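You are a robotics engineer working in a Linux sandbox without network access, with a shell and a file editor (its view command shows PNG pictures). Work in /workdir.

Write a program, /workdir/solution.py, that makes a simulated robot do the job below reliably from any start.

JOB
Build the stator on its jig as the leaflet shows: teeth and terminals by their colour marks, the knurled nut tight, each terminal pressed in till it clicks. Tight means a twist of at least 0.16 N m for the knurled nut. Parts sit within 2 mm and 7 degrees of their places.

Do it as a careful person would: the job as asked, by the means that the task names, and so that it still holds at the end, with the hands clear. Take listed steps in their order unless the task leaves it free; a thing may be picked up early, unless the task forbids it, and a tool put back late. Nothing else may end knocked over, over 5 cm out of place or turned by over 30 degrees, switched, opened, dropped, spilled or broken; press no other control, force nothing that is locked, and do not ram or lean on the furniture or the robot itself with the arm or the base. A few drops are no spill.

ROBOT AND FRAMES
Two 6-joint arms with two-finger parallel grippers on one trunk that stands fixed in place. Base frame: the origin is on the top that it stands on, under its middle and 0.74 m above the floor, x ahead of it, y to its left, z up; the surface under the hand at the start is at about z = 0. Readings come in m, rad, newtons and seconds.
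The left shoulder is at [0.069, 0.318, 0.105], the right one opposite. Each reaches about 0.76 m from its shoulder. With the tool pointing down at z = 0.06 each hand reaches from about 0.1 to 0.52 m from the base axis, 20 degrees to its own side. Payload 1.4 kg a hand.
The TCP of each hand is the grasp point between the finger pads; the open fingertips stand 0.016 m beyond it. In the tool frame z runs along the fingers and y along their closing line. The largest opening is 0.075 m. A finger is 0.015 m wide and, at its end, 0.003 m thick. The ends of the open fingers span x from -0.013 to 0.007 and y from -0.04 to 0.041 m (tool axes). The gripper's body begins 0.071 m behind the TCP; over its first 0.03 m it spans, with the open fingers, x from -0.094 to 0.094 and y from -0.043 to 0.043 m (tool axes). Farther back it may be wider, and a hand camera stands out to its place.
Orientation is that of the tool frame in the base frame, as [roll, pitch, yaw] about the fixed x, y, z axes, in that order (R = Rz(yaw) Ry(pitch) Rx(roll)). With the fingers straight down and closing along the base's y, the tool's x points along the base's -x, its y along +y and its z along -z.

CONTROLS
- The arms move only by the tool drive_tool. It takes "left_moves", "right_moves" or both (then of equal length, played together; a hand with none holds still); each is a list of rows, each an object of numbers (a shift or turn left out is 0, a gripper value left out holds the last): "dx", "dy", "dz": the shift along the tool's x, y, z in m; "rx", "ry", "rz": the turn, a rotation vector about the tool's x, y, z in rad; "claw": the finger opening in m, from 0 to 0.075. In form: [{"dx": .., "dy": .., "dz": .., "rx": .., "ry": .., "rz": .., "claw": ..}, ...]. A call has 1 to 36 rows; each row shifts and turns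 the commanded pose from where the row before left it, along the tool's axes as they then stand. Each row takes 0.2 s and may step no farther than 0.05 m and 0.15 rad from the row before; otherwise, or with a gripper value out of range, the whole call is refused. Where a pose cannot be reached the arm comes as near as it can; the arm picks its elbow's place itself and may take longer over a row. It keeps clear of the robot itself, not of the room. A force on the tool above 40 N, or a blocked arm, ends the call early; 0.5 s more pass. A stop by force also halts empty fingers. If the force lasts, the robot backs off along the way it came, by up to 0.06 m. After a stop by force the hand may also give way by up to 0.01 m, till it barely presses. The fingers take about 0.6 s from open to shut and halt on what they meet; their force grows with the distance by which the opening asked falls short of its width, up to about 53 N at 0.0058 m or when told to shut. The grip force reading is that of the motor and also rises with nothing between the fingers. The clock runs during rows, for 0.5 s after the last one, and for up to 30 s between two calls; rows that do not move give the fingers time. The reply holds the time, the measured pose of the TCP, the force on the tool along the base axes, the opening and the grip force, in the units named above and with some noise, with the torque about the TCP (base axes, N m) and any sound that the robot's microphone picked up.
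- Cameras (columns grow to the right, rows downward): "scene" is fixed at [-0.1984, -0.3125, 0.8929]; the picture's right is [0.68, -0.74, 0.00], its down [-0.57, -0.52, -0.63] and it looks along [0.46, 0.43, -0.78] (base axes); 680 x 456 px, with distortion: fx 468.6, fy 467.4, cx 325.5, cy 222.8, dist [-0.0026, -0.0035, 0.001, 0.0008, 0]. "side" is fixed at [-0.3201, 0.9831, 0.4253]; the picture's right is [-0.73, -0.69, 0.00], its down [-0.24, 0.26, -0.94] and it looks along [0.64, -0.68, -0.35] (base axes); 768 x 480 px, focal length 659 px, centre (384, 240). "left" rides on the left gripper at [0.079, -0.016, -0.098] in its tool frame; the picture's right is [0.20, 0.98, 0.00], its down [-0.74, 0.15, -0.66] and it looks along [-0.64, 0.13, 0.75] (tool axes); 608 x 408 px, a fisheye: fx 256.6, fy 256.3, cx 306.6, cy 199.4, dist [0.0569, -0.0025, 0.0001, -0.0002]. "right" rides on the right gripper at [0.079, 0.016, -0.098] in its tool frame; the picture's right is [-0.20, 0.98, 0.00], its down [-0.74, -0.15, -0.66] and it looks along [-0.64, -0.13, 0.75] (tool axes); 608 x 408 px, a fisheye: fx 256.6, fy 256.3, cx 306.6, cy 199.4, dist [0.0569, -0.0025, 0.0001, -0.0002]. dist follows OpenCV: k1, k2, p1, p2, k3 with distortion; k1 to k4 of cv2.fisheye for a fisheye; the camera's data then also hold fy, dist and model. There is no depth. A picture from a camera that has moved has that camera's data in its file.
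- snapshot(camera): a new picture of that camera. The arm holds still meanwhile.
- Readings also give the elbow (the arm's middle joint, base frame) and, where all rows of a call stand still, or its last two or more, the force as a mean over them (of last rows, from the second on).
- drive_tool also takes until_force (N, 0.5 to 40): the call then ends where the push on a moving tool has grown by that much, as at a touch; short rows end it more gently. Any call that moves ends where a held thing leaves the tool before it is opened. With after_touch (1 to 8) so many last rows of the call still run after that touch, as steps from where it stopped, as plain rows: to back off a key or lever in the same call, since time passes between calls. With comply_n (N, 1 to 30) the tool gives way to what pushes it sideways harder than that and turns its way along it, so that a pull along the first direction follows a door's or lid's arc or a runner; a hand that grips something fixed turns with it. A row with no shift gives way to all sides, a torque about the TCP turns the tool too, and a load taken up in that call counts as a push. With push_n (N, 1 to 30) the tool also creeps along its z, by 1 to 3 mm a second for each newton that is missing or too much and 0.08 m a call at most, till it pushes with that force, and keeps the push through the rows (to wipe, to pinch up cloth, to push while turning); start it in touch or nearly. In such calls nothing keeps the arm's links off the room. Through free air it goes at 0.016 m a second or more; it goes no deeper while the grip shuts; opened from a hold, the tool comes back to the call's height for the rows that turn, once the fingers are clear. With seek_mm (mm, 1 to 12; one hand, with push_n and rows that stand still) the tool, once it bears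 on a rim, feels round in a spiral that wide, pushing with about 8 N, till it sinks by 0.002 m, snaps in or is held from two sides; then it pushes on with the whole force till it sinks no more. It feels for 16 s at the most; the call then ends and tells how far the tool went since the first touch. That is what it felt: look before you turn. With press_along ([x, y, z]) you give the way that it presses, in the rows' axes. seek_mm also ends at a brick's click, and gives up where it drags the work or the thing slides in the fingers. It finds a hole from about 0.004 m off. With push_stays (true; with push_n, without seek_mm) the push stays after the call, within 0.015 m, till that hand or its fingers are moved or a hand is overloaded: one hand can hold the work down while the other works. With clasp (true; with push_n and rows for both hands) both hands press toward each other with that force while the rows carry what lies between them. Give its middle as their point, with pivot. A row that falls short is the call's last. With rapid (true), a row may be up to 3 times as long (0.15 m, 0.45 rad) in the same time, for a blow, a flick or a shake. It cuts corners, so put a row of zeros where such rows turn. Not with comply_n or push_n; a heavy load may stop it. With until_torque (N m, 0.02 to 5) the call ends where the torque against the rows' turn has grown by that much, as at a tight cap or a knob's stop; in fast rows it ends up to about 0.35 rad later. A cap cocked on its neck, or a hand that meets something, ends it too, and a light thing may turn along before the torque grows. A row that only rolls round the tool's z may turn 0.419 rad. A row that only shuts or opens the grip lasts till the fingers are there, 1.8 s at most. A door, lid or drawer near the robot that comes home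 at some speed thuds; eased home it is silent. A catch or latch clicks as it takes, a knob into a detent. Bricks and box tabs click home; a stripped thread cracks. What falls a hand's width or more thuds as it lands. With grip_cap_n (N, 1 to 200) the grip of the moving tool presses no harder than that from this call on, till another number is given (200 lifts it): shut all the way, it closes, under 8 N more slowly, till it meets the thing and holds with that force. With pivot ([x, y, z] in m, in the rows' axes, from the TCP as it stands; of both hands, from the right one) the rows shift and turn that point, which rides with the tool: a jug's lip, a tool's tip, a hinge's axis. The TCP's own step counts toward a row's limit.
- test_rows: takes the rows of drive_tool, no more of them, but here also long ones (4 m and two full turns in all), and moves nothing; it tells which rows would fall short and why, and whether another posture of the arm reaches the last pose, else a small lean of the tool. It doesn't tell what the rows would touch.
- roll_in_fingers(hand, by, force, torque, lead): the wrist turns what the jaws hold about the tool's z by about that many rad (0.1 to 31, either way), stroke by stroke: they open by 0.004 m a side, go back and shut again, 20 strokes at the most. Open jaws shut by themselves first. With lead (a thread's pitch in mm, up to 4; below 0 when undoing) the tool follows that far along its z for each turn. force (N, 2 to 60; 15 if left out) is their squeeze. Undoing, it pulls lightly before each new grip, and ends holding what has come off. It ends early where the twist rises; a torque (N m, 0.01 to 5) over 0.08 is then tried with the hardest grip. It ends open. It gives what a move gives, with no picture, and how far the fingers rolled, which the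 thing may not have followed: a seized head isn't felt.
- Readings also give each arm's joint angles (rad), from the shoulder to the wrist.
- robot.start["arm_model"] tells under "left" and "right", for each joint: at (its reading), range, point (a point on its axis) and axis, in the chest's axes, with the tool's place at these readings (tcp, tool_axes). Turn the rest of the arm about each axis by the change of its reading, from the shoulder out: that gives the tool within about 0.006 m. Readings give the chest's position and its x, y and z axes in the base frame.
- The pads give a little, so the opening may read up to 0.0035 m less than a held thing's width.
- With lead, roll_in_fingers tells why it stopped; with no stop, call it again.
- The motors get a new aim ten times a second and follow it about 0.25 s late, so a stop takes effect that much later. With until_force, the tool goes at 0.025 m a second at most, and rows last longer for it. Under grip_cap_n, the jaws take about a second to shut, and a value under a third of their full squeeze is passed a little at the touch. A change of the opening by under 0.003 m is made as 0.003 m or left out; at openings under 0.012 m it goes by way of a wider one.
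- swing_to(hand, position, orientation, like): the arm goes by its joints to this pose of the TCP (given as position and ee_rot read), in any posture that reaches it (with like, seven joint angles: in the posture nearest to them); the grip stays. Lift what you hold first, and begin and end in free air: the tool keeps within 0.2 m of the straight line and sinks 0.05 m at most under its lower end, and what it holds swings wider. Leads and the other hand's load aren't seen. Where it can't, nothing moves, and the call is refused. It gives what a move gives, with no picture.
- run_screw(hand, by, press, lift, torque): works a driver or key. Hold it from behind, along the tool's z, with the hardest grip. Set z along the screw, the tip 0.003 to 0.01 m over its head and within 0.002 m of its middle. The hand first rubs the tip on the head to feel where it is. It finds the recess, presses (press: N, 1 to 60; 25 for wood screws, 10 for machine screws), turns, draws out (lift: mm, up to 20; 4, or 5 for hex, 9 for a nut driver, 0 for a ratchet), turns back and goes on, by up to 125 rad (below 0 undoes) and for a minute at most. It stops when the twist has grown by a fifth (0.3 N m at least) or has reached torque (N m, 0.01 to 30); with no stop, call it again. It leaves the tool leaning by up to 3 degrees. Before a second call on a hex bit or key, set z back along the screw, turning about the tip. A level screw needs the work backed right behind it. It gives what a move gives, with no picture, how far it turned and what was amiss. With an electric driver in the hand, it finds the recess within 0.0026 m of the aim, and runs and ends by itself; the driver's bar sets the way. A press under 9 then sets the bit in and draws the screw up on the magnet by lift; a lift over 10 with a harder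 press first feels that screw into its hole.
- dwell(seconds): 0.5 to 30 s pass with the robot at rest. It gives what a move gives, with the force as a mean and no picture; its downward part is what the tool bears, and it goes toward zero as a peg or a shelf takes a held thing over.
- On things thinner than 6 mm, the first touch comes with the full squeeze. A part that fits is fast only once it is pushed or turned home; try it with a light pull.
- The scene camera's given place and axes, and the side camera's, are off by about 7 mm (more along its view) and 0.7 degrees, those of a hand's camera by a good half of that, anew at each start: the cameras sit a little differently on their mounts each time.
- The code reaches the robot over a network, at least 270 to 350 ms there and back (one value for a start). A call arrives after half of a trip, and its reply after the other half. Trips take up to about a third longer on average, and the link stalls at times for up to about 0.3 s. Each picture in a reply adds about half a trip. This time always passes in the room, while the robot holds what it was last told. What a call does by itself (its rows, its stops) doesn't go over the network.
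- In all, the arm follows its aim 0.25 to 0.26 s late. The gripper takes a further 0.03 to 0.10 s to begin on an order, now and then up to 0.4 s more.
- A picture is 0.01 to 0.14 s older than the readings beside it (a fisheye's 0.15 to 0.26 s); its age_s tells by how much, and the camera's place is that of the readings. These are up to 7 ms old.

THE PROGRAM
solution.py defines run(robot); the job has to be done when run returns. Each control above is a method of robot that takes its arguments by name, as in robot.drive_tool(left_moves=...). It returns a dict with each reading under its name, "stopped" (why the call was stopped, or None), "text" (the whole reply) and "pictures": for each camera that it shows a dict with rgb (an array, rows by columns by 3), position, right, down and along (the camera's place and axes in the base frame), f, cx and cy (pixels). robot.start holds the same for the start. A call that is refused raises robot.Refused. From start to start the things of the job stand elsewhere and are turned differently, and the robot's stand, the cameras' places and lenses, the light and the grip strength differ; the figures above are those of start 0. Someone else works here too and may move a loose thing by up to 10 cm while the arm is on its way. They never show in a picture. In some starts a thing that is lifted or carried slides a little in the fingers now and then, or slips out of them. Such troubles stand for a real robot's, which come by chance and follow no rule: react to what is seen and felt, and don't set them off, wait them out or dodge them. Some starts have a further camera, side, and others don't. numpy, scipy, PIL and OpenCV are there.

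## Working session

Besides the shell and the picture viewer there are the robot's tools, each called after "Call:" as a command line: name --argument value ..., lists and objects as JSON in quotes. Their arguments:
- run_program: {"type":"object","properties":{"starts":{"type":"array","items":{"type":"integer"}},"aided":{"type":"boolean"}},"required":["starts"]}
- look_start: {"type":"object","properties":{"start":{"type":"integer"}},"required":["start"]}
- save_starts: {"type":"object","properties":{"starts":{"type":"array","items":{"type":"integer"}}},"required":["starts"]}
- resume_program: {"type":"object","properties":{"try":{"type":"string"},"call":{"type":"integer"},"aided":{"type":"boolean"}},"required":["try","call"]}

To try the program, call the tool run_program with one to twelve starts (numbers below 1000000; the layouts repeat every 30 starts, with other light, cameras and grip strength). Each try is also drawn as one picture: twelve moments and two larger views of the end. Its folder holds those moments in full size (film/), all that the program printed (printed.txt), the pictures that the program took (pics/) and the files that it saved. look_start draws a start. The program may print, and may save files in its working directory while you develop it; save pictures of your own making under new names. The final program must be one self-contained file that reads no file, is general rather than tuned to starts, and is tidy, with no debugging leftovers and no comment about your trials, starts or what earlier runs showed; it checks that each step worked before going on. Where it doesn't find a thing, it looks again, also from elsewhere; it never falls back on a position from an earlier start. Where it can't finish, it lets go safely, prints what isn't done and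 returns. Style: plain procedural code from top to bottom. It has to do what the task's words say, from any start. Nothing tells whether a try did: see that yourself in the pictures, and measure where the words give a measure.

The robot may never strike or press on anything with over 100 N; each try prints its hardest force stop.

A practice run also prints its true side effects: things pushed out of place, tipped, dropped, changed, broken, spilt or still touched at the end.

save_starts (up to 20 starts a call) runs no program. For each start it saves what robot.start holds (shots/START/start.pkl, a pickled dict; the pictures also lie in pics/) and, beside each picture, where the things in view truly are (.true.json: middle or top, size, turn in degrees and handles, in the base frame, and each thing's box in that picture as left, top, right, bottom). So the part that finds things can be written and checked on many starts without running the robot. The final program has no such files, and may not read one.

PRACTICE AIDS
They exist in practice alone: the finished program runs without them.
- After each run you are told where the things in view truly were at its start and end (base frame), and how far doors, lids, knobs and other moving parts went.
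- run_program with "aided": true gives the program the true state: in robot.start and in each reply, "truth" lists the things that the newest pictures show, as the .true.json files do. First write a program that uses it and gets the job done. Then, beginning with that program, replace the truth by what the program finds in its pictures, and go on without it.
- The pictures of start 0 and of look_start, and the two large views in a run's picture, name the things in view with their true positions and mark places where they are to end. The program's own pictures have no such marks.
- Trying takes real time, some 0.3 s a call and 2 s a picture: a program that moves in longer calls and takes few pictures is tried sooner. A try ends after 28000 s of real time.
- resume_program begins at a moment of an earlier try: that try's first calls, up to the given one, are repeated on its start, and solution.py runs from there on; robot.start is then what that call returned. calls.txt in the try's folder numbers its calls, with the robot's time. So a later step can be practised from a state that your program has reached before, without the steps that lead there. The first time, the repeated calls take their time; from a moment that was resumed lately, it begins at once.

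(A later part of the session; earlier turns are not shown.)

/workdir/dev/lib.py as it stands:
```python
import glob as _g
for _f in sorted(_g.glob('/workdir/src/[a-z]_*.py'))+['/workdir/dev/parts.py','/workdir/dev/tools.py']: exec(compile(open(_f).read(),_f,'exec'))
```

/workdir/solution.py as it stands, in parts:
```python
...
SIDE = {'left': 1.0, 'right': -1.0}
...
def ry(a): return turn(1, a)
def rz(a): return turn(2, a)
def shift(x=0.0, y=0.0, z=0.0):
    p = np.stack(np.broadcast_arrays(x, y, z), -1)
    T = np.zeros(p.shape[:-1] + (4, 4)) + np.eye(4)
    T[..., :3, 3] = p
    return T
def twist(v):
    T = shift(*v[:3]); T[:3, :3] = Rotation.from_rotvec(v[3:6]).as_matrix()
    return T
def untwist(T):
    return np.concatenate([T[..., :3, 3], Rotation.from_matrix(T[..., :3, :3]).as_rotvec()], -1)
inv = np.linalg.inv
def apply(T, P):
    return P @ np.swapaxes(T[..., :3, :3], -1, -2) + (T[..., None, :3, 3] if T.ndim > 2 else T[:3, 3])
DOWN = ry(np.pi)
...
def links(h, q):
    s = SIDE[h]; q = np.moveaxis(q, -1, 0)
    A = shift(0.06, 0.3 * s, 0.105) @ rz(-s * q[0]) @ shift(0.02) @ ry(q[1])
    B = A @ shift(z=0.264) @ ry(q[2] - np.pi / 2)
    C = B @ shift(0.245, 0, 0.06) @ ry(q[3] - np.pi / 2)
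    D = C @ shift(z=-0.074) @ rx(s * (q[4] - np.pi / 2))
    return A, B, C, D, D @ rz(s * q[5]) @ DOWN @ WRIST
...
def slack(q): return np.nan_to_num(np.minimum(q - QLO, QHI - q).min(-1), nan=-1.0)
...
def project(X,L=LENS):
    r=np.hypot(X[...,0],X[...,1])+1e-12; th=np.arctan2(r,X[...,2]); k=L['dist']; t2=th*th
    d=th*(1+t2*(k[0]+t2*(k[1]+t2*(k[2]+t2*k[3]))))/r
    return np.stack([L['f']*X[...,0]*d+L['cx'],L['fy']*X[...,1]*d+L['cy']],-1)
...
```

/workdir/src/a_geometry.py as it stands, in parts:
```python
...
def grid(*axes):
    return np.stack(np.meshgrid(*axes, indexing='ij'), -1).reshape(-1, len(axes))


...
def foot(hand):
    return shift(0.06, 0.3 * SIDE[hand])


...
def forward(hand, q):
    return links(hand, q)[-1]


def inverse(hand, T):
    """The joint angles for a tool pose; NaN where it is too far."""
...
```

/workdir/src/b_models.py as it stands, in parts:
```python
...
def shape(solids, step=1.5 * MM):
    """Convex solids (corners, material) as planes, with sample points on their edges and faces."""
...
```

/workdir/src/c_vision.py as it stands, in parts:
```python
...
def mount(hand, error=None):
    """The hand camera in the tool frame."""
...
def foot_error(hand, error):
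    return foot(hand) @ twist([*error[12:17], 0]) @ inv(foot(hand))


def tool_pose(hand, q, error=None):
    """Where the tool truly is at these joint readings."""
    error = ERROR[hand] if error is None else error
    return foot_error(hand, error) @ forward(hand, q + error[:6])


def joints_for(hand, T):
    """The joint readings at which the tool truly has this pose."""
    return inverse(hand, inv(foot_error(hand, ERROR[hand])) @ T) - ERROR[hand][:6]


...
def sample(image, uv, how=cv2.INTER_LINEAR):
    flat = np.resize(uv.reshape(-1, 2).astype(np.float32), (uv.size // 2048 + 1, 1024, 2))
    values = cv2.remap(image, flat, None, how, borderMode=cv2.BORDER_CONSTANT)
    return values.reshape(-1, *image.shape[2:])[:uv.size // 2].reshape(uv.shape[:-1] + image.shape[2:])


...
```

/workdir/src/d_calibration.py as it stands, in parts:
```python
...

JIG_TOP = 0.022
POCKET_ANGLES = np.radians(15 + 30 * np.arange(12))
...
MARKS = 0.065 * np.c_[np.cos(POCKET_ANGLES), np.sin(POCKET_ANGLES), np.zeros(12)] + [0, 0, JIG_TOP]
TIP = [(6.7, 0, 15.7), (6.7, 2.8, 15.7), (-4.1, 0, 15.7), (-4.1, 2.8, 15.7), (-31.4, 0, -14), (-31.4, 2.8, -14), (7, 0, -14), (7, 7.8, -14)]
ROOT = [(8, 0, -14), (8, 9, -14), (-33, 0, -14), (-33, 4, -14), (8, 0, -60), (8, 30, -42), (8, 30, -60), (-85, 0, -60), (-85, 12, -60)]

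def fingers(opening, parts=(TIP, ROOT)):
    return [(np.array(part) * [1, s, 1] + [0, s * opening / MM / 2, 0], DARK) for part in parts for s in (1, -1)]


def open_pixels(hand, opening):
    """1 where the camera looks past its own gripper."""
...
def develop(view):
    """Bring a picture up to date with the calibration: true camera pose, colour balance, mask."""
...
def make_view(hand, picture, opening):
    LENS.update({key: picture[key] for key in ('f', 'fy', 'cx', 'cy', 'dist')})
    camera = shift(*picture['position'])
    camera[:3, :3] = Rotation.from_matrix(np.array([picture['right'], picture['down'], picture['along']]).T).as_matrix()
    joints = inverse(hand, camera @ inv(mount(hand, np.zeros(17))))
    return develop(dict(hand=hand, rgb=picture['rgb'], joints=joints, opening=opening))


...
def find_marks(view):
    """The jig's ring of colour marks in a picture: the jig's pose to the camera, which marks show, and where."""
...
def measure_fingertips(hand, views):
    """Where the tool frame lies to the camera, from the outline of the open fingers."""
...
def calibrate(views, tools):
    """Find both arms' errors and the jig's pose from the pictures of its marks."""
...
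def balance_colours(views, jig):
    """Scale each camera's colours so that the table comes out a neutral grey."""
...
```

View /workdir/v/h.png

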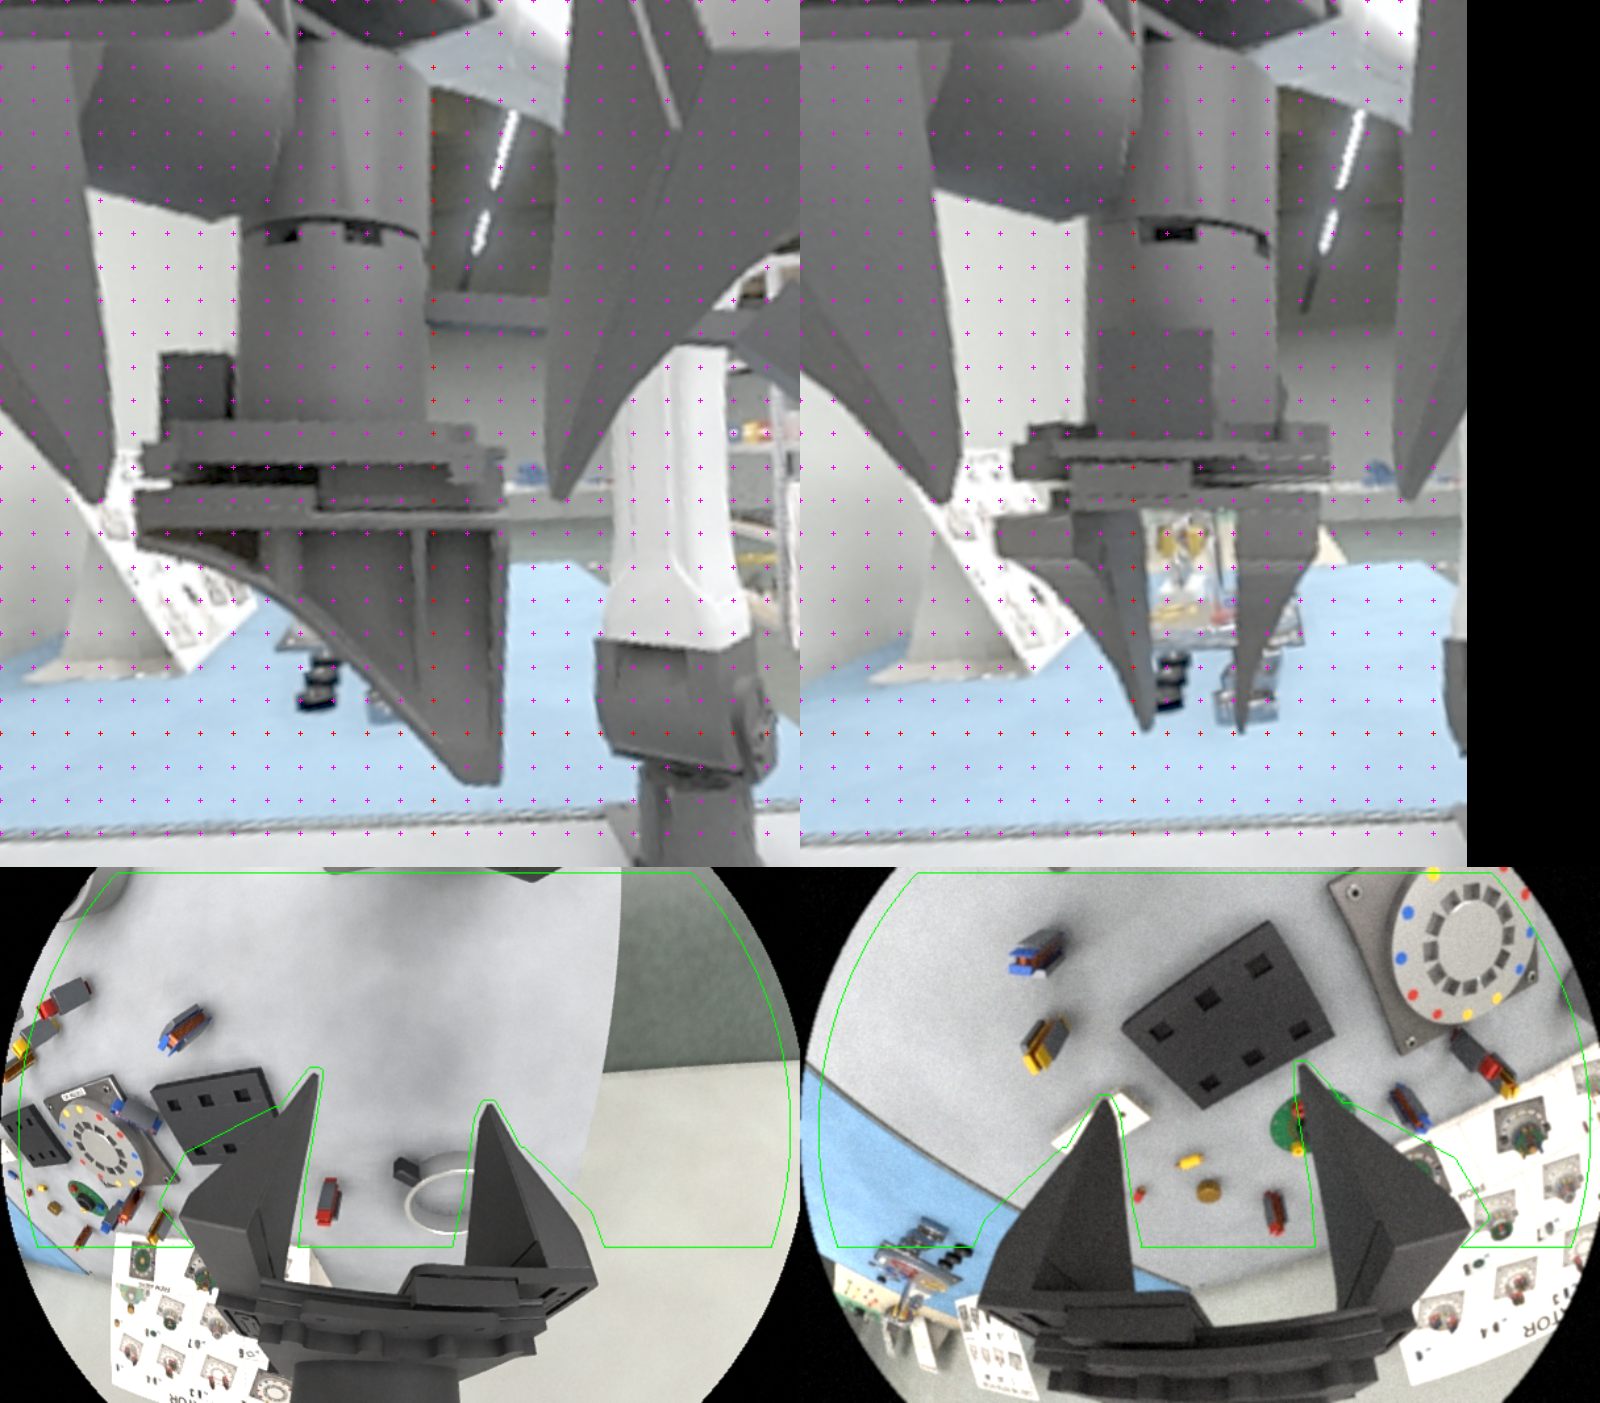

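```bash
cd /workdir && python3 - <<'EOF'
s=open('src/d_calibration.py').read()
s=s.replace("ROOT = [(8, 0, -14), (8, 9, -14), (-33, 0, -14), (-33, 4, -14), (8, 0, -60), (8, 30, -42), (8, 30, -60), (-85, 0, -60), (-85, 12, -60)]",
"ROOT = [(8, 0, -14), (8, 8, -14), (-32, 0, -14), (-32, 4, -14), (8, 0, -62), (8, 24, -48), (8, 24, -62), (-75, 0, -55), (-75, 20, -55)]")
s=s.replace("JIG_TOP = 0.022","JIG_TOP = 0.024")
open('src/d_calibration.py','w').write(s)
EOF
cat > src/f_motion.py <<'EOF'
# ---------------------------------------------------------------- keeping clear

THINGS = []       # the parts of the job
FIXTURES = []     # what else stands on the table
ARM = {hand: dict(aim=None, joints=None, opening=0.075, holds=None, grip=None) for hand in SIDE}
FINGER = shape(fingers(0.0, [TIP])[:1], 4 * MM), shape(fingers(0.0, [ROOT])[:1], 9 * MM)
FINGER_BALLS = np.concatenate([np.c_[points, np.full(len(points), radius)] for part, radius in zip(FINGER, (0, 2 * MM))
                               for points in (part['edges'][:, 0], part['skin'], part['corners'][0])])
PALM_BALLS = np.r_[grid([-0.078, -0.045, -0.012], [-0.028, 0, 0.028], [-0.076], [0.023]),
                   [[-0.044, 0, -0.12, 0.036], [0.035, 0, -0.125, 0.02], [0.083, 0.012, -0.103, 0.026], [0.083, -0.012, -0.103, 0.026]]]


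def body(solids, pose):
    return dict(model=shape(solids, 10 * MM), pose=pose)


def hand_balls(opening, rough=False):
    finger = FINGER_BALLS[::6] + [0, 0, 0, 3 * MM] if rough else FINGER_BALLS
    finger = finger + [0, opening / 2, 0, 0]
    return np.r_[finger, finger * [1, -1, 1, 1], PALM_BALLS]


def true_links(hand, q):
    return [foot_error(hand, ERROR[hand]) @ frame for frame in links(hand, q + ERROR[hand][:6])]


def link_balls(frames):
    """Balls along the upper arm (the first five), the forearm and the wrist."""
    shoulder, elbow, pitch, wrist, _ = frames
    points = [apply(shoulder, grid([0], [0], np.linspace(0, 0.264, 5))), apply(elbow, grid(np.linspace(0.06, 0.2, 3), [0], [0.05])),
              apply(pitch, grid([0], [0], [0, -0.04])), apply(wrist, np.zeros((1, 3)))]
    return np.concatenate(points, -2), np.r_[[0.04] * 8, 0.048, 0.048, 0.045]


def gap_to(bodies, points, radii=0.0, enough=0.03):
    """For each set of balls (sets x balls x 3), its least distance from the bodies."""
    radii = np.broadcast_to(radii, points.shape[:2])
    gap = np.full(points.shape[:2], enough)
    low, high = (points - radii[..., None]).min((0, 1)) - enough, (points + radii[..., None]).max((0, 1)) + enough
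    for other in bodies:
        corners = apply(other['pose'], np.concatenate(other['model']['corners']))
        if (corners.min(0) > high).any() or (corners.max(0) < low).any():
            continue
        near = np.maximum(corners.min(0) - points, points - corners.max(0)).max(-1) < np.minimum(gap + radii, radii + enough)
        planes = other['model']['planes']
        depth = apply(inv(other['pose']), points[near]) @ planes[..., :3].reshape(-1, 3).T + planes[..., 3].ravel()
        gap[near] = np.minimum(gap[near], depth.reshape(-1, *planes.shape[:2]).max(2).min(1) - radii[near])
    return gap.min(1)


def surroundings(*without):
    held = [arm['holds'] for arm in ARM.values()]
    return FIXTURES + [t for t in THINGS if t['pose'] is not None and not any(t is other for other in (*held, *without))]


def clearance(hand, q, opening, bodies, load=None, rough=False, floor=0.0):
    """For each posture, how near the arm, the hand and its load come to the bodies, the table and the arm itself."""
    frames, balls = true_links(hand, q), hand_balls(opening, rough)
    arm, arm_radii = link_balls(frames)
    if load is not None:
        balls = np.r_[np.c_[load, np.zeros(len(load))], balls]
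    points, radii = np.concatenate([apply(frames[-1], balls[:, :3]), arm[:, 5:]], 1), np.r_[balls[:, 3], arm_radii[5:]]
    palm = slice(-len(PALM_BALLS) - 6, -6)
    own = norm(points[:, palm, None] - arm[:, None, :5], axis=-1) - radii[palm, None] - arm_radii[:5]
    return np.min([gap_to(bodies, points, radii), (points[..., 2] - radii).min(1) - floor, own.min((1, 2))], axis=0)


def other_hand(hand):
    return 'left' if hand == 'right' else 'right'


def gap_between_arms(hand, q):
    sets = []
    for name, joints in ((hand, q), (other_hand(hand), ARM[other_hand(hand)]['aim'][None])):
        frames = true_links(name, joints)
        arm, radii = link_balls(frames)
        tool = apply(frames[-1], np.array([[-0.04, 0, -0.07], [0.08, 0, -0.1], [0, 0, 0.01]]))
        sets.append((np.concatenate([arm, tool], 1), np.r_[radii, 0.08, 0.03, 0.06]))
    (mine, my_radii), (theirs, their_radii) = sets
    return (norm(mine[:, :, None] - theirs[0], axis=-1) - my_radii[:, None] - their_radii).min((1, 2))


def load_points(hand):
    thing = ARM[hand]['holds']
    return None if thing is None else apply(ARM[hand]['grip'], thing['model']['outer'])


# ---------------------------------------------------------------- moving

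ROW_KEYS = ('dx', 'dy', 'dz', 'rx', 'ry', 'rz')
CAUTION = dict(floor=0.11)    # until the table has been surveyed, everything stays above this height


def read_joints(reply, hand):
    T = shift(*reply[hand + '_position'])
    T[:3, :3] = Rotation.from_euler('xyz', reply[hand + '_ee_rot']).as_matrix()
    return inverse(hand, T)


def note(reply, hand, lost=False):
    """Take in a reply; after a stop or a self-guided move the aim is where the arm is."""
    arm = ARM[hand]
    arm.update(joints=read_joints(reply, hand), width=reply[hand + '_grip_width'], reply=reply)
    if lost or reply.get('stopped') or 'out of reach' in reply.get('text', ''):
        arm['aim'] = arm['joints']
    return reply


def here(hand):
    return tool_pose(hand, ARM[hand]['joints'])


def drive(robot, hand, postures, opening=None, rest=0, **options):
    """Drive through these postures, one a row."""
    poses = forward(hand, np.r_[[ARM[hand]['aim']], postures])
    rows = [dict(zip(ROW_KEYS, map(float, step))) for step in untwist(inv(poses[:-1]) @ poses[1:]).round(7)] + [dict(dx=0.0)] * rest
    if opening is not None:
        rows[0]['claw'] = ARM[hand]['opening'] = float(opening)
    ARM[hand]['aim'] = postures[-1]
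    for first in range(0, len(rows), 36):
        reply = note(robot.drive_tool(**{hand + '_moves': rows[first:first + 36]}, **options), hand)
        if reply['stopped']:
            break
    return reply


def timed(hand, path, speed):
    """Postures along a fine path, a row's time apart, setting off and arriving gently."""
    poses = forward(hand, path)
    steps = untwist(inv(poses[:-1]) @ poses[1:])
    rows = np.maximum(norm(steps[:, :3], axis=1) / (0.2 * speed), norm(steps[:, 3:], axis=1) / min(0.14, 1.2 * speed))
    rows = np.r_[0, np.cumsum(rows + 1e-9)]
    count = int(np.ceil(rows[-1] + 1.2))
    pace = np.minimum(np.minimum(np.arange(count) + 1, count - np.arange(count) - 0.3) / 2, 1)
    while pace.sum() < rows[-1]:
        pace = np.insert(pace, len(pace) // 2, 1)
    return np.stack([np.interp(np.cumsum(pace) / pace.sum() * rows[-1], rows, q) for q in path.T], 1)


def through(corners, step=0.05):
    """A fine path through these postures, straight in the joints."""
    legs = [np.linspace(a, b, 2 + int(np.abs((b - a) * [1, 1, 1, 0.7, 0.7, 0.4]).max() / step))[1:] for a, b in zip(corners, corners[1:])]
    return np.concatenate([corners[:1]] + legs)


def perches(hand, q):
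    """A posture and ever higher ones above it, drawn in and leaning out as far as need be."""
    T, found = forward(hand, q), [q]
    outward = rz(-SIDE[hand] * q[0])
    radius = (inv(foot(hand) @ outward) @ T)[0, 3]
    for rise, pull in ((0.025, 0.0), (0.05, 0.1), (0.08, 0.3), (0.11, 0.6), (0.15, 1.0)):
        place = shift(*T[:3, 3]) @ outward @ shift((0.27 - radius) * pull, 0, rise)
        options = inverse(hand, place @ ry(-np.arange(0, 1.2, 0.06)) @ inv(shift(*T[:3, 3]) @ outward) @ T)
        found += list(options[slack(options) > 0.03][:1])
    return found


def route(hand, goal, opening):
    """The shortest way to a posture that keeps clear of everything, else the widest one; and by how much it fails to."""
    start, bodies, load = ARM[hand]['aim'], surroundings(), load_points(hand)
    ups, downs = perches(hand, start), perches(hand, goal)
    ends = clearance(hand, np.array([start, goal]), opening, bodies, load, True, CAUTION['floor'])
    best = (-np.inf, None)
    for i, j in sorted(grid(range(len(ups)), range(len(downs))).tolist(), key=lambda pair: sum(pair) + 0.3 * max(pair)):
        path = through(np.array([start, ups[i], downs[j], goal]))
        places = forward(hand, path)[:, :3, 3]
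        wanted = np.minimum(0.02, (ends + 0.15 * norm(places[:, None] - places[[0, -1]], axis=2)).min(1) - 2 * MM)
        gaps = np.minimum(clearance(hand, path, opening, bodies, load, True, CAUTION['floor']), gap_between_arms(hand, path))
        if (gaps - wanted).min() > best[0]:
            best = ((gaps - wanted).min(), path)
        if best[0] >= 0:
            break
    return best[1], best[0]


def travel(robot, hand, goal, opening=None, speed=0.22):
    """Go to a posture through free air."""
    for _ in range(3):
        path, _ = route(hand, goal, max(ARM[hand]['opening'], opening or 0))
        reply = drive(robot, hand, timed(hand, path, speed), opening, rest=1)
        if norm((forward(hand, ARM[hand]['joints']) - forward(hand, goal))[:3, 3]) < 0.008 and not reply['stopped']:
            return True
        note(reply, hand, lost=True)
    return False


def glide(robot, hand, *poses, speed=0.08, opening=None, rest=0, **options):
    """Move the tool in short straight lines through these true poses."""
    corners = np.array([ARM[hand]['aim']] + [joints_for(hand, T) for T in poses])
    path = [corners[:1]]
    for a, b in zip(forward(hand, corners), forward(hand, corners[1:])):
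        step = untwist(inv(a) @ b)
        path.append(inverse(hand, np.array([a @ twist(step * share) for share in np.linspace(0.1, 1, 10)])))
    path = np.concatenate(path)
    path = np.clip(path[np.isfinite(path).all(1)], LOW + 0.002, HIGH - 0.002)
    return drive(robot, hand, timed(hand, path, speed) if len(path) > 1 else path, opening, rest, **options)


def look(robot, hand):
    picture = robot.snapshot(camera=hand)['pictures'][hand]
    view = make_view(hand, picture, ARM[hand]['width'])
    ARM[hand]['joints'] = view['joints']
    return view


def posture(hand, heading, radius, height, lean):
    """The tool at a heading (outward is positive) and distance from the arm's foot, leaning out."""
    return inverse(hand, foot(hand) @ rz(heading * SIDE[hand]) @ shift(radius, 0, height) @ ry(-lean) @ DOWN)


def park(robot, hand):
    goal = posture(hand, 0.9, 0.24, 0.2, 0.3)
    if np.abs(goal - ARM[hand]['aim']).max() > 0.05:
        travel(robot, hand, goal)


EOF
cat > src/g_survey.py <<'EOF'
# ---------------------------------------------------------------- the survey

SWEEP = [(1.1, 0.16, 0.16, 0.0), (0.3, 0.16, 0.16, 0.0), (-0.45, 0.16, 0.16, 0.0), (-1.2, 0.16, 0.16, 0.0),
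         (-1.0, 0.3, 0.21, 0.3), (-0.35, 0.3, 0.21, 0.3), (0.3, 0.3, 0.21, 0.3), (0.95, 0.3, 0.21, 0.3)]


def calibration_postures(hand, jig, count):
    """Postures as unlike one another as can be, from which the hand's camera sees the jig."""
    facing = -SIDE[hand] * np.arctan2(*(inv(foot(hand)) @ jig)[[1, 0], 3])
    q = np.random.default_rng(0).uniform([facing - 0.8, -0.6, 0.5, -0.2, 0.8, -1.9], [facing + 0.8, 1.0, 2.3, 1.46, 2.35, 1.9], (30000, 6))
    tool = forward(hand, q)
    camera = tool @ mount(hand)
    distance = norm(camera[:, :3, 3] - jig[:3, 3], axis=1)
    fair = (camera[:, 2, 3] > 0.5 * distance) & (tool[:, 2, 2] < -0.6) & (tool[:, 2, 3] < 0.3) & (tool[:, 1, 3] * SIDE[hand] > -0.08)
    q, camera, distance = q[fair], camera[fair], distance[fair]
    fair = sample(cv2.erode(open_pixels(hand, 0.075), np.ones((25, 25))), project(apply(inv(camera) @ jig, MARKS))).sum(1) > 10.5
    q, distance = q[fair], distance[fair]
    fair = clearance(hand, q, 0.075, FIXTURES, rough=True, floor=CAUTION['floor']) > 0.02
    q = q[fair][np.argsort(distance[fair])[:120]]
    chosen = list(q[:1])
    while 0 < len(chosen) < count:
        chosen.append(q[norm((q[:, None] - chosen) * [1, 1, 1, 1, 1.3, 0.5], axis=2).min(1).argmax()])
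    return sorted(chosen, key=lambda q: q[5])


def survey(robot):
    """Look over the table with both hand cameras, find the jig and calibrate the arms on it."""
    FIXTURES.append(body([(rod(55, 0, 600, sides=16), DARK)], np.eye(4)))
    FIXTURES.extend(body([(rod(42, 0, 110, sides=16), DARK), (box(-45, 30, 102, 0, 8), DARK)], foot(hand)) for hand in SIDE)
    FIXTURES.append(body([(box(465, 700, 900, 0, 450), DARK)], np.eye(4)))
    for hand in SIDE:
        note(robot.start, hand, lost=True)
    for hand in SIDE:
        glide(robot, hand, tool_pose(hand, posture(hand, -ARM[hand]['aim'][0], 0.24, 0.19, 0.2)), speed=0.15, opening=0.075)
    views = []
    park(robot, 'right')
    for hand in SIDE:
        for place in SWEEP:
            travel(robot, hand, posture(hand, *place))
            views.append(look(robot, hand))
    tools = {hand: measure_fingertips(hand, [v for v in views if v['hand'] == hand])[0] for hand in SIDE}
    for view in views:
        view['marks'] = find_marks(view)
    if not any(view['marks'] for view in views):
        return None, views
    jig, _ = calibrate(views, tools)
    for hand in SIDE:
        for goal in calibration_postures(hand, jig, 7):
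            travel(robot, hand, goal)
            views.append(look(robot, hand))
            views[-1]['marks'] = find_marks(views[-1])
        park(robot, hand)
    jig, misfit = calibrate(views, tools)
    balance_colours([develop(view) for view in views], jig)
    print(f'jig at {jig[:2, 3].round(3)}, calibrated to {misfit:.2f} px')
    return jig, [develop(view) for view in views]


EOF
cat > dev/spy.py <<'EOF'
import pickle, time, os
np.set_printoptions(precision=4, suppress=True, linewidth=200)
class Spy:
    def __init__(s,robot): s.r=robot; s.start=robot.start; s.Refused=robot.Refused; s.n=0; s.log=[]; s.last=robot.start; s.loud=False
    def __getattr__(s,name):
        def call(**k):
            r=getattr(s.r,name)(**k); s.n+=1
            if name=='snapshot':
                h=k['camera']; s.log.append(dict(h=h,pic=r['pictures'][h],truth=r.get('truth'),r=s.last,name='',n=s.n)); s.truth=r.get('truth')
            else:
                if 't' in r: s.last=r
                extra={a:b for a,b in r.items() if not a.startswith(('left_','right_','chest')) and a not in ('t','text','pictures','truth') and b is not None}
                if extra or s.loud: print('   [call',s.n,name,{a:b for a,b in k.items() if 'moves' not in a},'t',r.get('t'),extra,']')
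            return r
        return call
EOF
cat > dev/e6.py <<'EOF'
def run(robot):
    robot=Spy(robot); t0=time.time(); c0=time.process_time()
    jig,views=survey(robot)
    pickle.dump(robot.log,open('log.pkl','wb'))
    print([sum(1 for v in views if v['hand']==h and v['marks']) for h in SIDE],'real',round(time.time()-t0),'cpu',round(time.process_time()-c0))
EOF
cat > dev/fake.py <<'EOF'
class Fake:
    class Refused(Exception): pass
    def __init__(s,start):
        s.start=start; s.T={h:forward(h,read_joints(start,h)) for h in SIDE}; s.t=0; s.w={h:0.075 for h in SIDE}; s.pics=None; s.calls=0
    def reply(s):
        r=dict(t=s.t,stopped=None,text='',pictures={})
        for h in SIDE: r.update({h+'_position':s.T[h][:3,3],h+'_ee_rot':Rotation.from_matrix(s.T[h][:3,:3]).as_euler('xyz'),h+'_grip_width':s.w[h],h+'_ft_force':[0,0,0]})
        return r
    def drive_tool(s,**k):
        s.calls+=1
        for h in SIDE:
            rows=k.get(h+'_moves',[]); assert len(rows)<=36
            for row in rows:
                v=np.array([row.get(a,0) for a in ROW_KEYS]); assert norm(v[:3])<=0.05 and norm(v[3:])<=0.15,v
                s.T[h]=s.T[h]@twist(v); s.t+=0.2; s.w[h]=row.get('claw',s.w[h])
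                if slack(inverse(h,s.T[h]))<0: print('OUT',h,inverse(h,s.T[h]))
        s.t+=0.85; return s.reply()
    def snapshot(s,camera): return dict(pictures={camera:s.pics[camera].pop(0) if len(s.pics[camera])>1 else s.pics[camera][0]})
EOF
cat > build.sh <<'EOF'
#!/bin/bash
cd /workdir; cat src/[a-y]_*.py "$@" > solution.py; python3 -m py_compile solution.py && wc -l solution.py
EOF
chmod +x build.sh; ./build.sh dev/spy.py dev/e6.py
cat > t20.py <<'EOF'
exec(open('dev/lib.py').read()); exec(open('dev/fake.py').read())
_route=route
def route(h,g,o):
    p,m=_route(h,g,o); print(h,len(p),round(m,4)) if m<0 else None; return p,m
for s in (1,3,4,6):
    FIXTURES.clear()
    for h in SIDE: ERROR[h]=np.zeros(17)
    R=Fake(pickle.load(open(f'shots/{s}/start.pkl','rb'))); L=pickle.load(open(f'runs/008_start{s}/log.pkl','rb')); R.pics={h:[e['pic'] for e in L if e['h']==h] for h in SIDE}
    t=time.time(); survey(R); print(R.t,R.calls,time.time()-t)
EOF
python3 t20.py
```

```text
794 solution.py
jig at [0.276 0.232], calibrated to 0.50 px
98.9500000000006 35 2.8439431190490723
jig at [0.283 0.027], calibrated to 0.64 px
100.75000000000063 35 2.907578945159912
left 25 -0.0123
jig at [ 0.296 -0.168], calibrated to 0.52 px
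102.75000000000065 35 2.863065481185913
left 16 -0.0121
jig at [ 0.239 -0.225], calibrated to 0.50 px
104.95000000000067 35 2.8694279193878174
```

Call:
run_program --starts '[0,2,7,8,10,12,13,14,15,16,17,19]' --aided true

```text
start 0: the program ran to its end; ended at 118 s after 65 calls; force stops 0; side effects: none; picture: runs/009_start0/film.png
truly, at the start (base frame, m): red wound tooth middle [0.349, 0.102, 0.031], turned -34.0 degrees; red wound tooth middle [0.156, 0.506, 0.031], turned -48.0 degrees; yellow wound tooth middle [0.073, 0.072, 0.031], turned -67.0 degrees; yellow wound tooth middle [0.341, 0.345, 0.031], turned 34.0 degrees; blue wound tooth middle [0.482, 0.086, 0.031], turned 68.0 degrees; blue wound tooth middle [0.455, 0.284, 0.031], turned 31.0 degrees; red wound tooth middle [0.454, 0.381, 0.031], turned 131.0 degrees; red wound tooth middle [0.522, -0.056, 0.031], turned -151.0 degrees; yellow wound tooth middle [0.169, 0.434, 0.031], turned -169.0 degrees; yellow wound tooth middle [0.328, 0.014, 0.031], turned 7.0 degrees; blue wound tooth middle [0.461, 0.336, 0.031], turned -91.0 degrees; blue wound tooth middle [0.411, 0.129, 0.031], turned -113.0 degrees; stator sleeve middle [0.381, 0.62, 0.015], turned 32.0 degrees; centring mandrel middle [0.448, 0.461, 0.041], turned -89.0 degrees; connection board middle [0.417, -0.02, 0.008], turned -85.0 degrees; knurled nut middle [0.341, -0.177, 0.01], turned -69.0 degrees
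truly, at the end (base frame, m): red wound tooth middle [0.349, 0.102, 0.031], turned -34.0 degrees; red wound tooth middle [0.156, 0.506, 0.031], turned -48.0 degrees; yellow wound tooth middle [0.073, 0.072, 0.031], turned -67.0 degrees; yellow wound tooth middle [0.341, 0.345, 0.031], turned 34.0 degrees; blue wound tooth middle [0.482, 0.086, 0.031], turned 68.0 degrees; blue wound tooth middle [0.455, 0.284, 0.031], turned 31.0 degrees; red wound tooth middle [0.454, 0.381, 0.031], turned 131.0 degrees; red wound tooth middle [0.522, -0.056, 0.031], turned -151.0 degrees; yellow wound tooth middle [0.169, 0.434, 0.031], turned -169.0 degrees; yellow wound tooth middle [0.328, 0.014, 0.031], turned 7.0 degrees; blue wound tooth middle [0.461, 0.336, 0.031], turned -91.0 degrees; blue wound tooth middle [0.411, 0.129, 0.031], turned -113.0 degrees; stator sleeve middle [0.381, 0.62, 0.015], turned 32.0 degrees; centring mandrel middle [0.448, 0.461, 0.041], turned -89.0 degrees; connection board middle [0.417, -0.02, 0.008], turned -85.0 degrees; knurled nut middle [0.341, -0.177, 0.01], turned -69.0 degrees
rn about the tool's z of": [1.571, -1.571]} ]
   [call 22 drive_tool {} t 35.2 {"right joints allow a turn about the tool's z of": [1.571, -1.571]} ]
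   [call 24 drive_tool {} t 38.1 {"right joints allow a turn about the tool's z of": [1.571, -1.571]} ]
   [call 26 drive_tool {} t 41.2 {"right joints allow a turn about the tool's z of": [1.571, -1.571]} ]
   [call 28 drive_tool {} t 43.8 {"right joints allow a turn about the tool's z of": [2.094, -2.094]} ]
   [call 30 drive_tool {} t 46.6 {"right joints allow a turn about the tool's z of": [2.094, -2.094]} ]
   [call 32 drive_tool {} t 49.5 {"right joints allow a turn about the tool's z of": [2.094, -2.094]} ]
   [call 34 drive_tool {} t 52.3 {"right joints allow a turn about the tool's z of": [2.094, -2.094]} ]
   [call 36 drive_tool {} t 61.0 {"left joints allow a turn about the tool's z of": [0.349, -3.84]} ]
   [call 38 drive_tool {} t 64.0 {"left joints allow a turn about the tool's z of": [0.524, -3.84]} ]
   [call 40 drive_tool {} t 67.8 {"left joints allow a turn about the tool's z of": [1.222, -3.142]} ]
   [call 42 drive_tool {} t 70.6 {"left joints allow a turn about the tool's z of": [2.443, -2.094]} ]
   [call 44 drive_tool {} t 73.7 {"left joints allow a turn about the tool's z of": [2.967, -1.222]} ]
   [call 46 drive_tool {} t 78.3 {"left joints allow a turn about the tool's z of": [3.84, -0.698]} ]
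   [call 48 drive_tool {} t 82.1 {"left joints allow a turn about the tool's z of": [4.014, -0.175]} ]
   [call 50 drive_tool {} t 85.8 {"left joints allow a turn about the tool's z of": [2.094, -2.094]} ]
   [call 51 drive_tool {} t 92.9 {"right joints allow a turn about the tool's z of": [4.014, -0.175]} ]
   [call 53 drive_tool {} t 96.5 {"right joints allow a turn about the tool's z of": [3.491, -0.698]} ]
   [call 55 drive_tool {} t 99.3 {"right joints allow a turn about the tool's z of": [3.316, -0.873]} ]
   [call 57 drive_tool {} t 103.0 {"right joints allow a turn about the tool's z of": [2.443, -1.571]} ]
   [call 59 drive_tool {} t 106.2 {"right joints allow a turn about the tool's z of": [1.745, -2.443]} ]
   [call 61 drive_tool {} t 109.9 {"right joints allow a turn about the tool's z of": [0.873, -3.316]} ]
   [call 63 drive_tool {} t 113.0 {"right joints allow a turn about the tool's z of": [0.175, -4.014]} ]
   [call 65 drive_tool {} t 117.5 {"right joints allow a turn about the tool's z of": [2.094, -2.094]} ]
jig at [0.295 0.232], calibrated to 0.59 px
[10, 10] real 176 cpu 4

start 2: the program ran to its end; ended at 121 s after 65 calls; force stops 0; side effects: none; picture: runs/009_start2/film.png
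truly, at the start (base frame, m): red wound tooth middle [0.06, -0.123, 0.031], turned -10.0 degrees; red wound tooth middle [0.368, 0.187, 0.031], turned -6.0 degrees; yellow wound tooth middle [0.406, -0.209, 0.031], turned 67.0 degrees; yellow wound tooth middle [0.134, 0.163, 0.031], turned 54.0 degrees; blue wound tooth middle [0.398, -0.113, 0.031], turned 127.0 degrees; blue wound tooth middle [0.144, 0.264, 0.031], turned -148.0 degrees; red wound tooth middle [0.371, 0.138, 0.031], turned -49.0 degrees; red wound tooth middle [0.133, -0.117, 0.031], turned 14.0 degrees; yellow wound tooth middle [0.389, 0.065, 0.031], turned 100.0 degrees; yellow wound tooth middle [0.454, -0.163, 0.031], turned 37.0 degrees; blue wound tooth middle [0.428, -0.056, 0.031], turned 51.0 degrees; blue wound tooth middle [0.395, -0.161, 0.031], turned -24.0 degrees; stator sleeve middle [0.358, 0.463, 0.015], turned -155.0 degrees; centring mandrel middle [0.405, 0.308, 0.041], turned -67.0 degrees; connection board middle [0.522, -0.323, 0.008], turned -111.0 degrees; knurled nut middle [0.354, -0.222, 0.01], turned -104.0 degrees
truly, at the end (base frame, m): red wound tooth middle [0.06, -0.123, 0.031], turned -10.0 degrees; red wound tooth middle [0.368, 0.187, 0.031], turned -6.0 degrees; yellow wound tooth middle [0.406, -0.209, 0.031], turned 67.0 degrees; yellow wound tooth middle [0.134, 0.163, 0.031], turned 54.0 degrees; blue wound tooth middle [0.398, -0.113, 0.031], turned 127.0 degrees; blue wound tooth middle [0.144, 0.264, 0.031], turned -148.0 degrees; red wound tooth middle [0.371, 0.138, 0.031], turned -49.0 degrees; red wound tooth middle [0.133, -0.117, 0.031], turned 14.0 degrees; yellow wound tooth middle [0.389, 0.065, 0.031], turned 100.0 degrees; yellow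 wound tooth middle [0.454, -0.163, 0.031], turned 37.0 degrees; blue wound tooth middle [0.428, -0.056, 0.031], turned 51.0 degrees; blue wound tooth middle [0.395, -0.161, 0.031], turned -24.0 degrees; stator sleeve middle [0.358, 0.463, 0.015], turned -155.0 degrees; centring mandrel middle [0.405, 0.308, 0.041], turned -67.0 degrees; connection board middle [0.522, -0.323, 0.008], turned -111.0 degrees; knurled nut middle [0.354, -0.222, 0.01], turned -104.0 degrees
n about the tool's z of": [1.571, -1.571]} ]
   [call 22 drive_tool {} t 34.8 {"right joints allow a turn about the tool's z of": [1.571, -1.571]} ]
   [call 24 drive_tool {} t 37.7 {"right joints allow a turn about the tool's z of": [1.571, -1.571]} ]
   [call 26 drive_tool {} t 40.5 {"right joints allow a turn about the tool's z of": [1.571, -1.571]} ]
   [call 28 drive_tool {} t 43.0 {"right joints allow a turn about the tool's z of": [2.094, -2.094]} ]
   [call 30 drive_tool {} t 45.8 {"right joints allow a turn about the tool's z of": [2.094, -2.094]} ]
   [call 32 drive_tool {} t 48.6 {"right joints allow a turn about the tool's z of": [2.094, -2.094]} ]
   [call 34 drive_tool {} t 51.2 {"right joints allow a turn about the tool's z of": [2.094, -2.094]} ]
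   [call 36 drive_tool {} t 59.5 {"left joints allow a turn about the tool's z of": [0.524, -3.665]} ]
   [call 38 drive_tool {} t 63.9 {"left joints allow a turn about the tool's z of": [1.047, -3.316]} ]
   [call 40 drive_tool {} t 66.8 {"left joints allow a turn about the tool's z of": [1.745, -2.443]} ]
   [call 42 drive_tool {} t 70.1 {"left joints allow a turn about the tool's z of": [3.142, -1.396]} ]
   [call 44 drive_tool {} t 74.6 {"left joints allow a turn about the tool's z of": [1.047, -0.524]} ]
   [call 46 drive_tool {} t 77.9 {"left joints allow a turn about the tool's z of": [3.84, -0.349]} ]
   [call 48 drive_tool {} t 80.6 {"left joints allow a turn about the tool's z of": [4.014, -0.175]} ]
   [call 50 drive_tool {} t 85.0 {"left joints allow a turn about the tool's z of": [2.094, -2.094]} ]
   [call 51 drive_tool {} t 91.1 {"right joints allow a turn about the tool's z of": [4.189, -0.175]} ]
   [call 53 drive_tool {} t 95.0 {"right joints allow a turn about the tool's z of": [1.222, -0.175]} ]
   [call 55 drive_tool {} t 98.6 {"right joints allow a turn about the tool's z of": [4.363, -0.175]} ]
   [call 57 drive_tool {} t 103.8 {"right joints allow a turn about the tool's z of": [2.443, -1.745]} ]
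   [call 59 drive_tool {} t 106.9 {"right joints allow a turn about the tool's z of": [2.269, -2.269]} ]
   [call 61 drive_tool {} t 112.5 {"right joints allow a turn about the tool's z of": [0.175, -4.014]} ]
   [call 63 drive_tool {} t 115.6 {"right joints allow a turn about the tool's z of": [0.175, -0.873]} ]
   [call 65 drive_tool {} t 120.5 {"right joints allow a turn about the tool's z of": [2.269, -2.094]} ]
jig at [0.282 0.033], calibrated to 0.62 px
[9, 10] real 179 cpu 4

start 7: the program ran to its end; ended at 119 s after 65 calls; force stops 0; side effects: none; picture: runs/009_start7/film.png
truly, at the start (base frame, m): red wound tooth middle [0.42, -0.081, 0.031], turned -77.0 degrees; red wound tooth middle [0.117, -0.052, 0.031], turned -146.0 degrees; yellow wound tooth middle [0.057, -0.476, 0.031], turned 78.0 degrees; yellow wound tooth middle [0.363, 0.001, 0.031], turned -69.0 degrees; blue wound tooth middle [0.339, -0.522, 0.031], turned 3.0 degrees; blue wound tooth middle [0.167, -0.018, 0.031], turned -168.0 degrees; red wound tooth middle [0.149, 0.174, 0.031], turned 1.0 degrees; red wound tooth middle [0.533, -0.504, 0.031], turned 174.0 degrees; yellow wound tooth middle [0.318, -0.075, 0.031], turned 142.0 degrees; yellow wound tooth middle [0.11, -0.466, 0.031], turned -63.0 degrees; blue wound tooth middle [0.37, 0.091, 0.031], turned 130.0 degrees; blue wound tooth middle [0.306, -0.4, 0.011], turned 162.0 degrees; stator sleeve middle [0.508, 0.119, 0.015], turned -27.0 degrees; centring mandrel middle [0.153, -0.155, 0.041], turned 93.0 degrees; connection board middle [0.369, -0.685, 0.008], turned -98.0 degrees; knurled nut middle [0.466, -0.513, 0.01], turned 104.0 degrees
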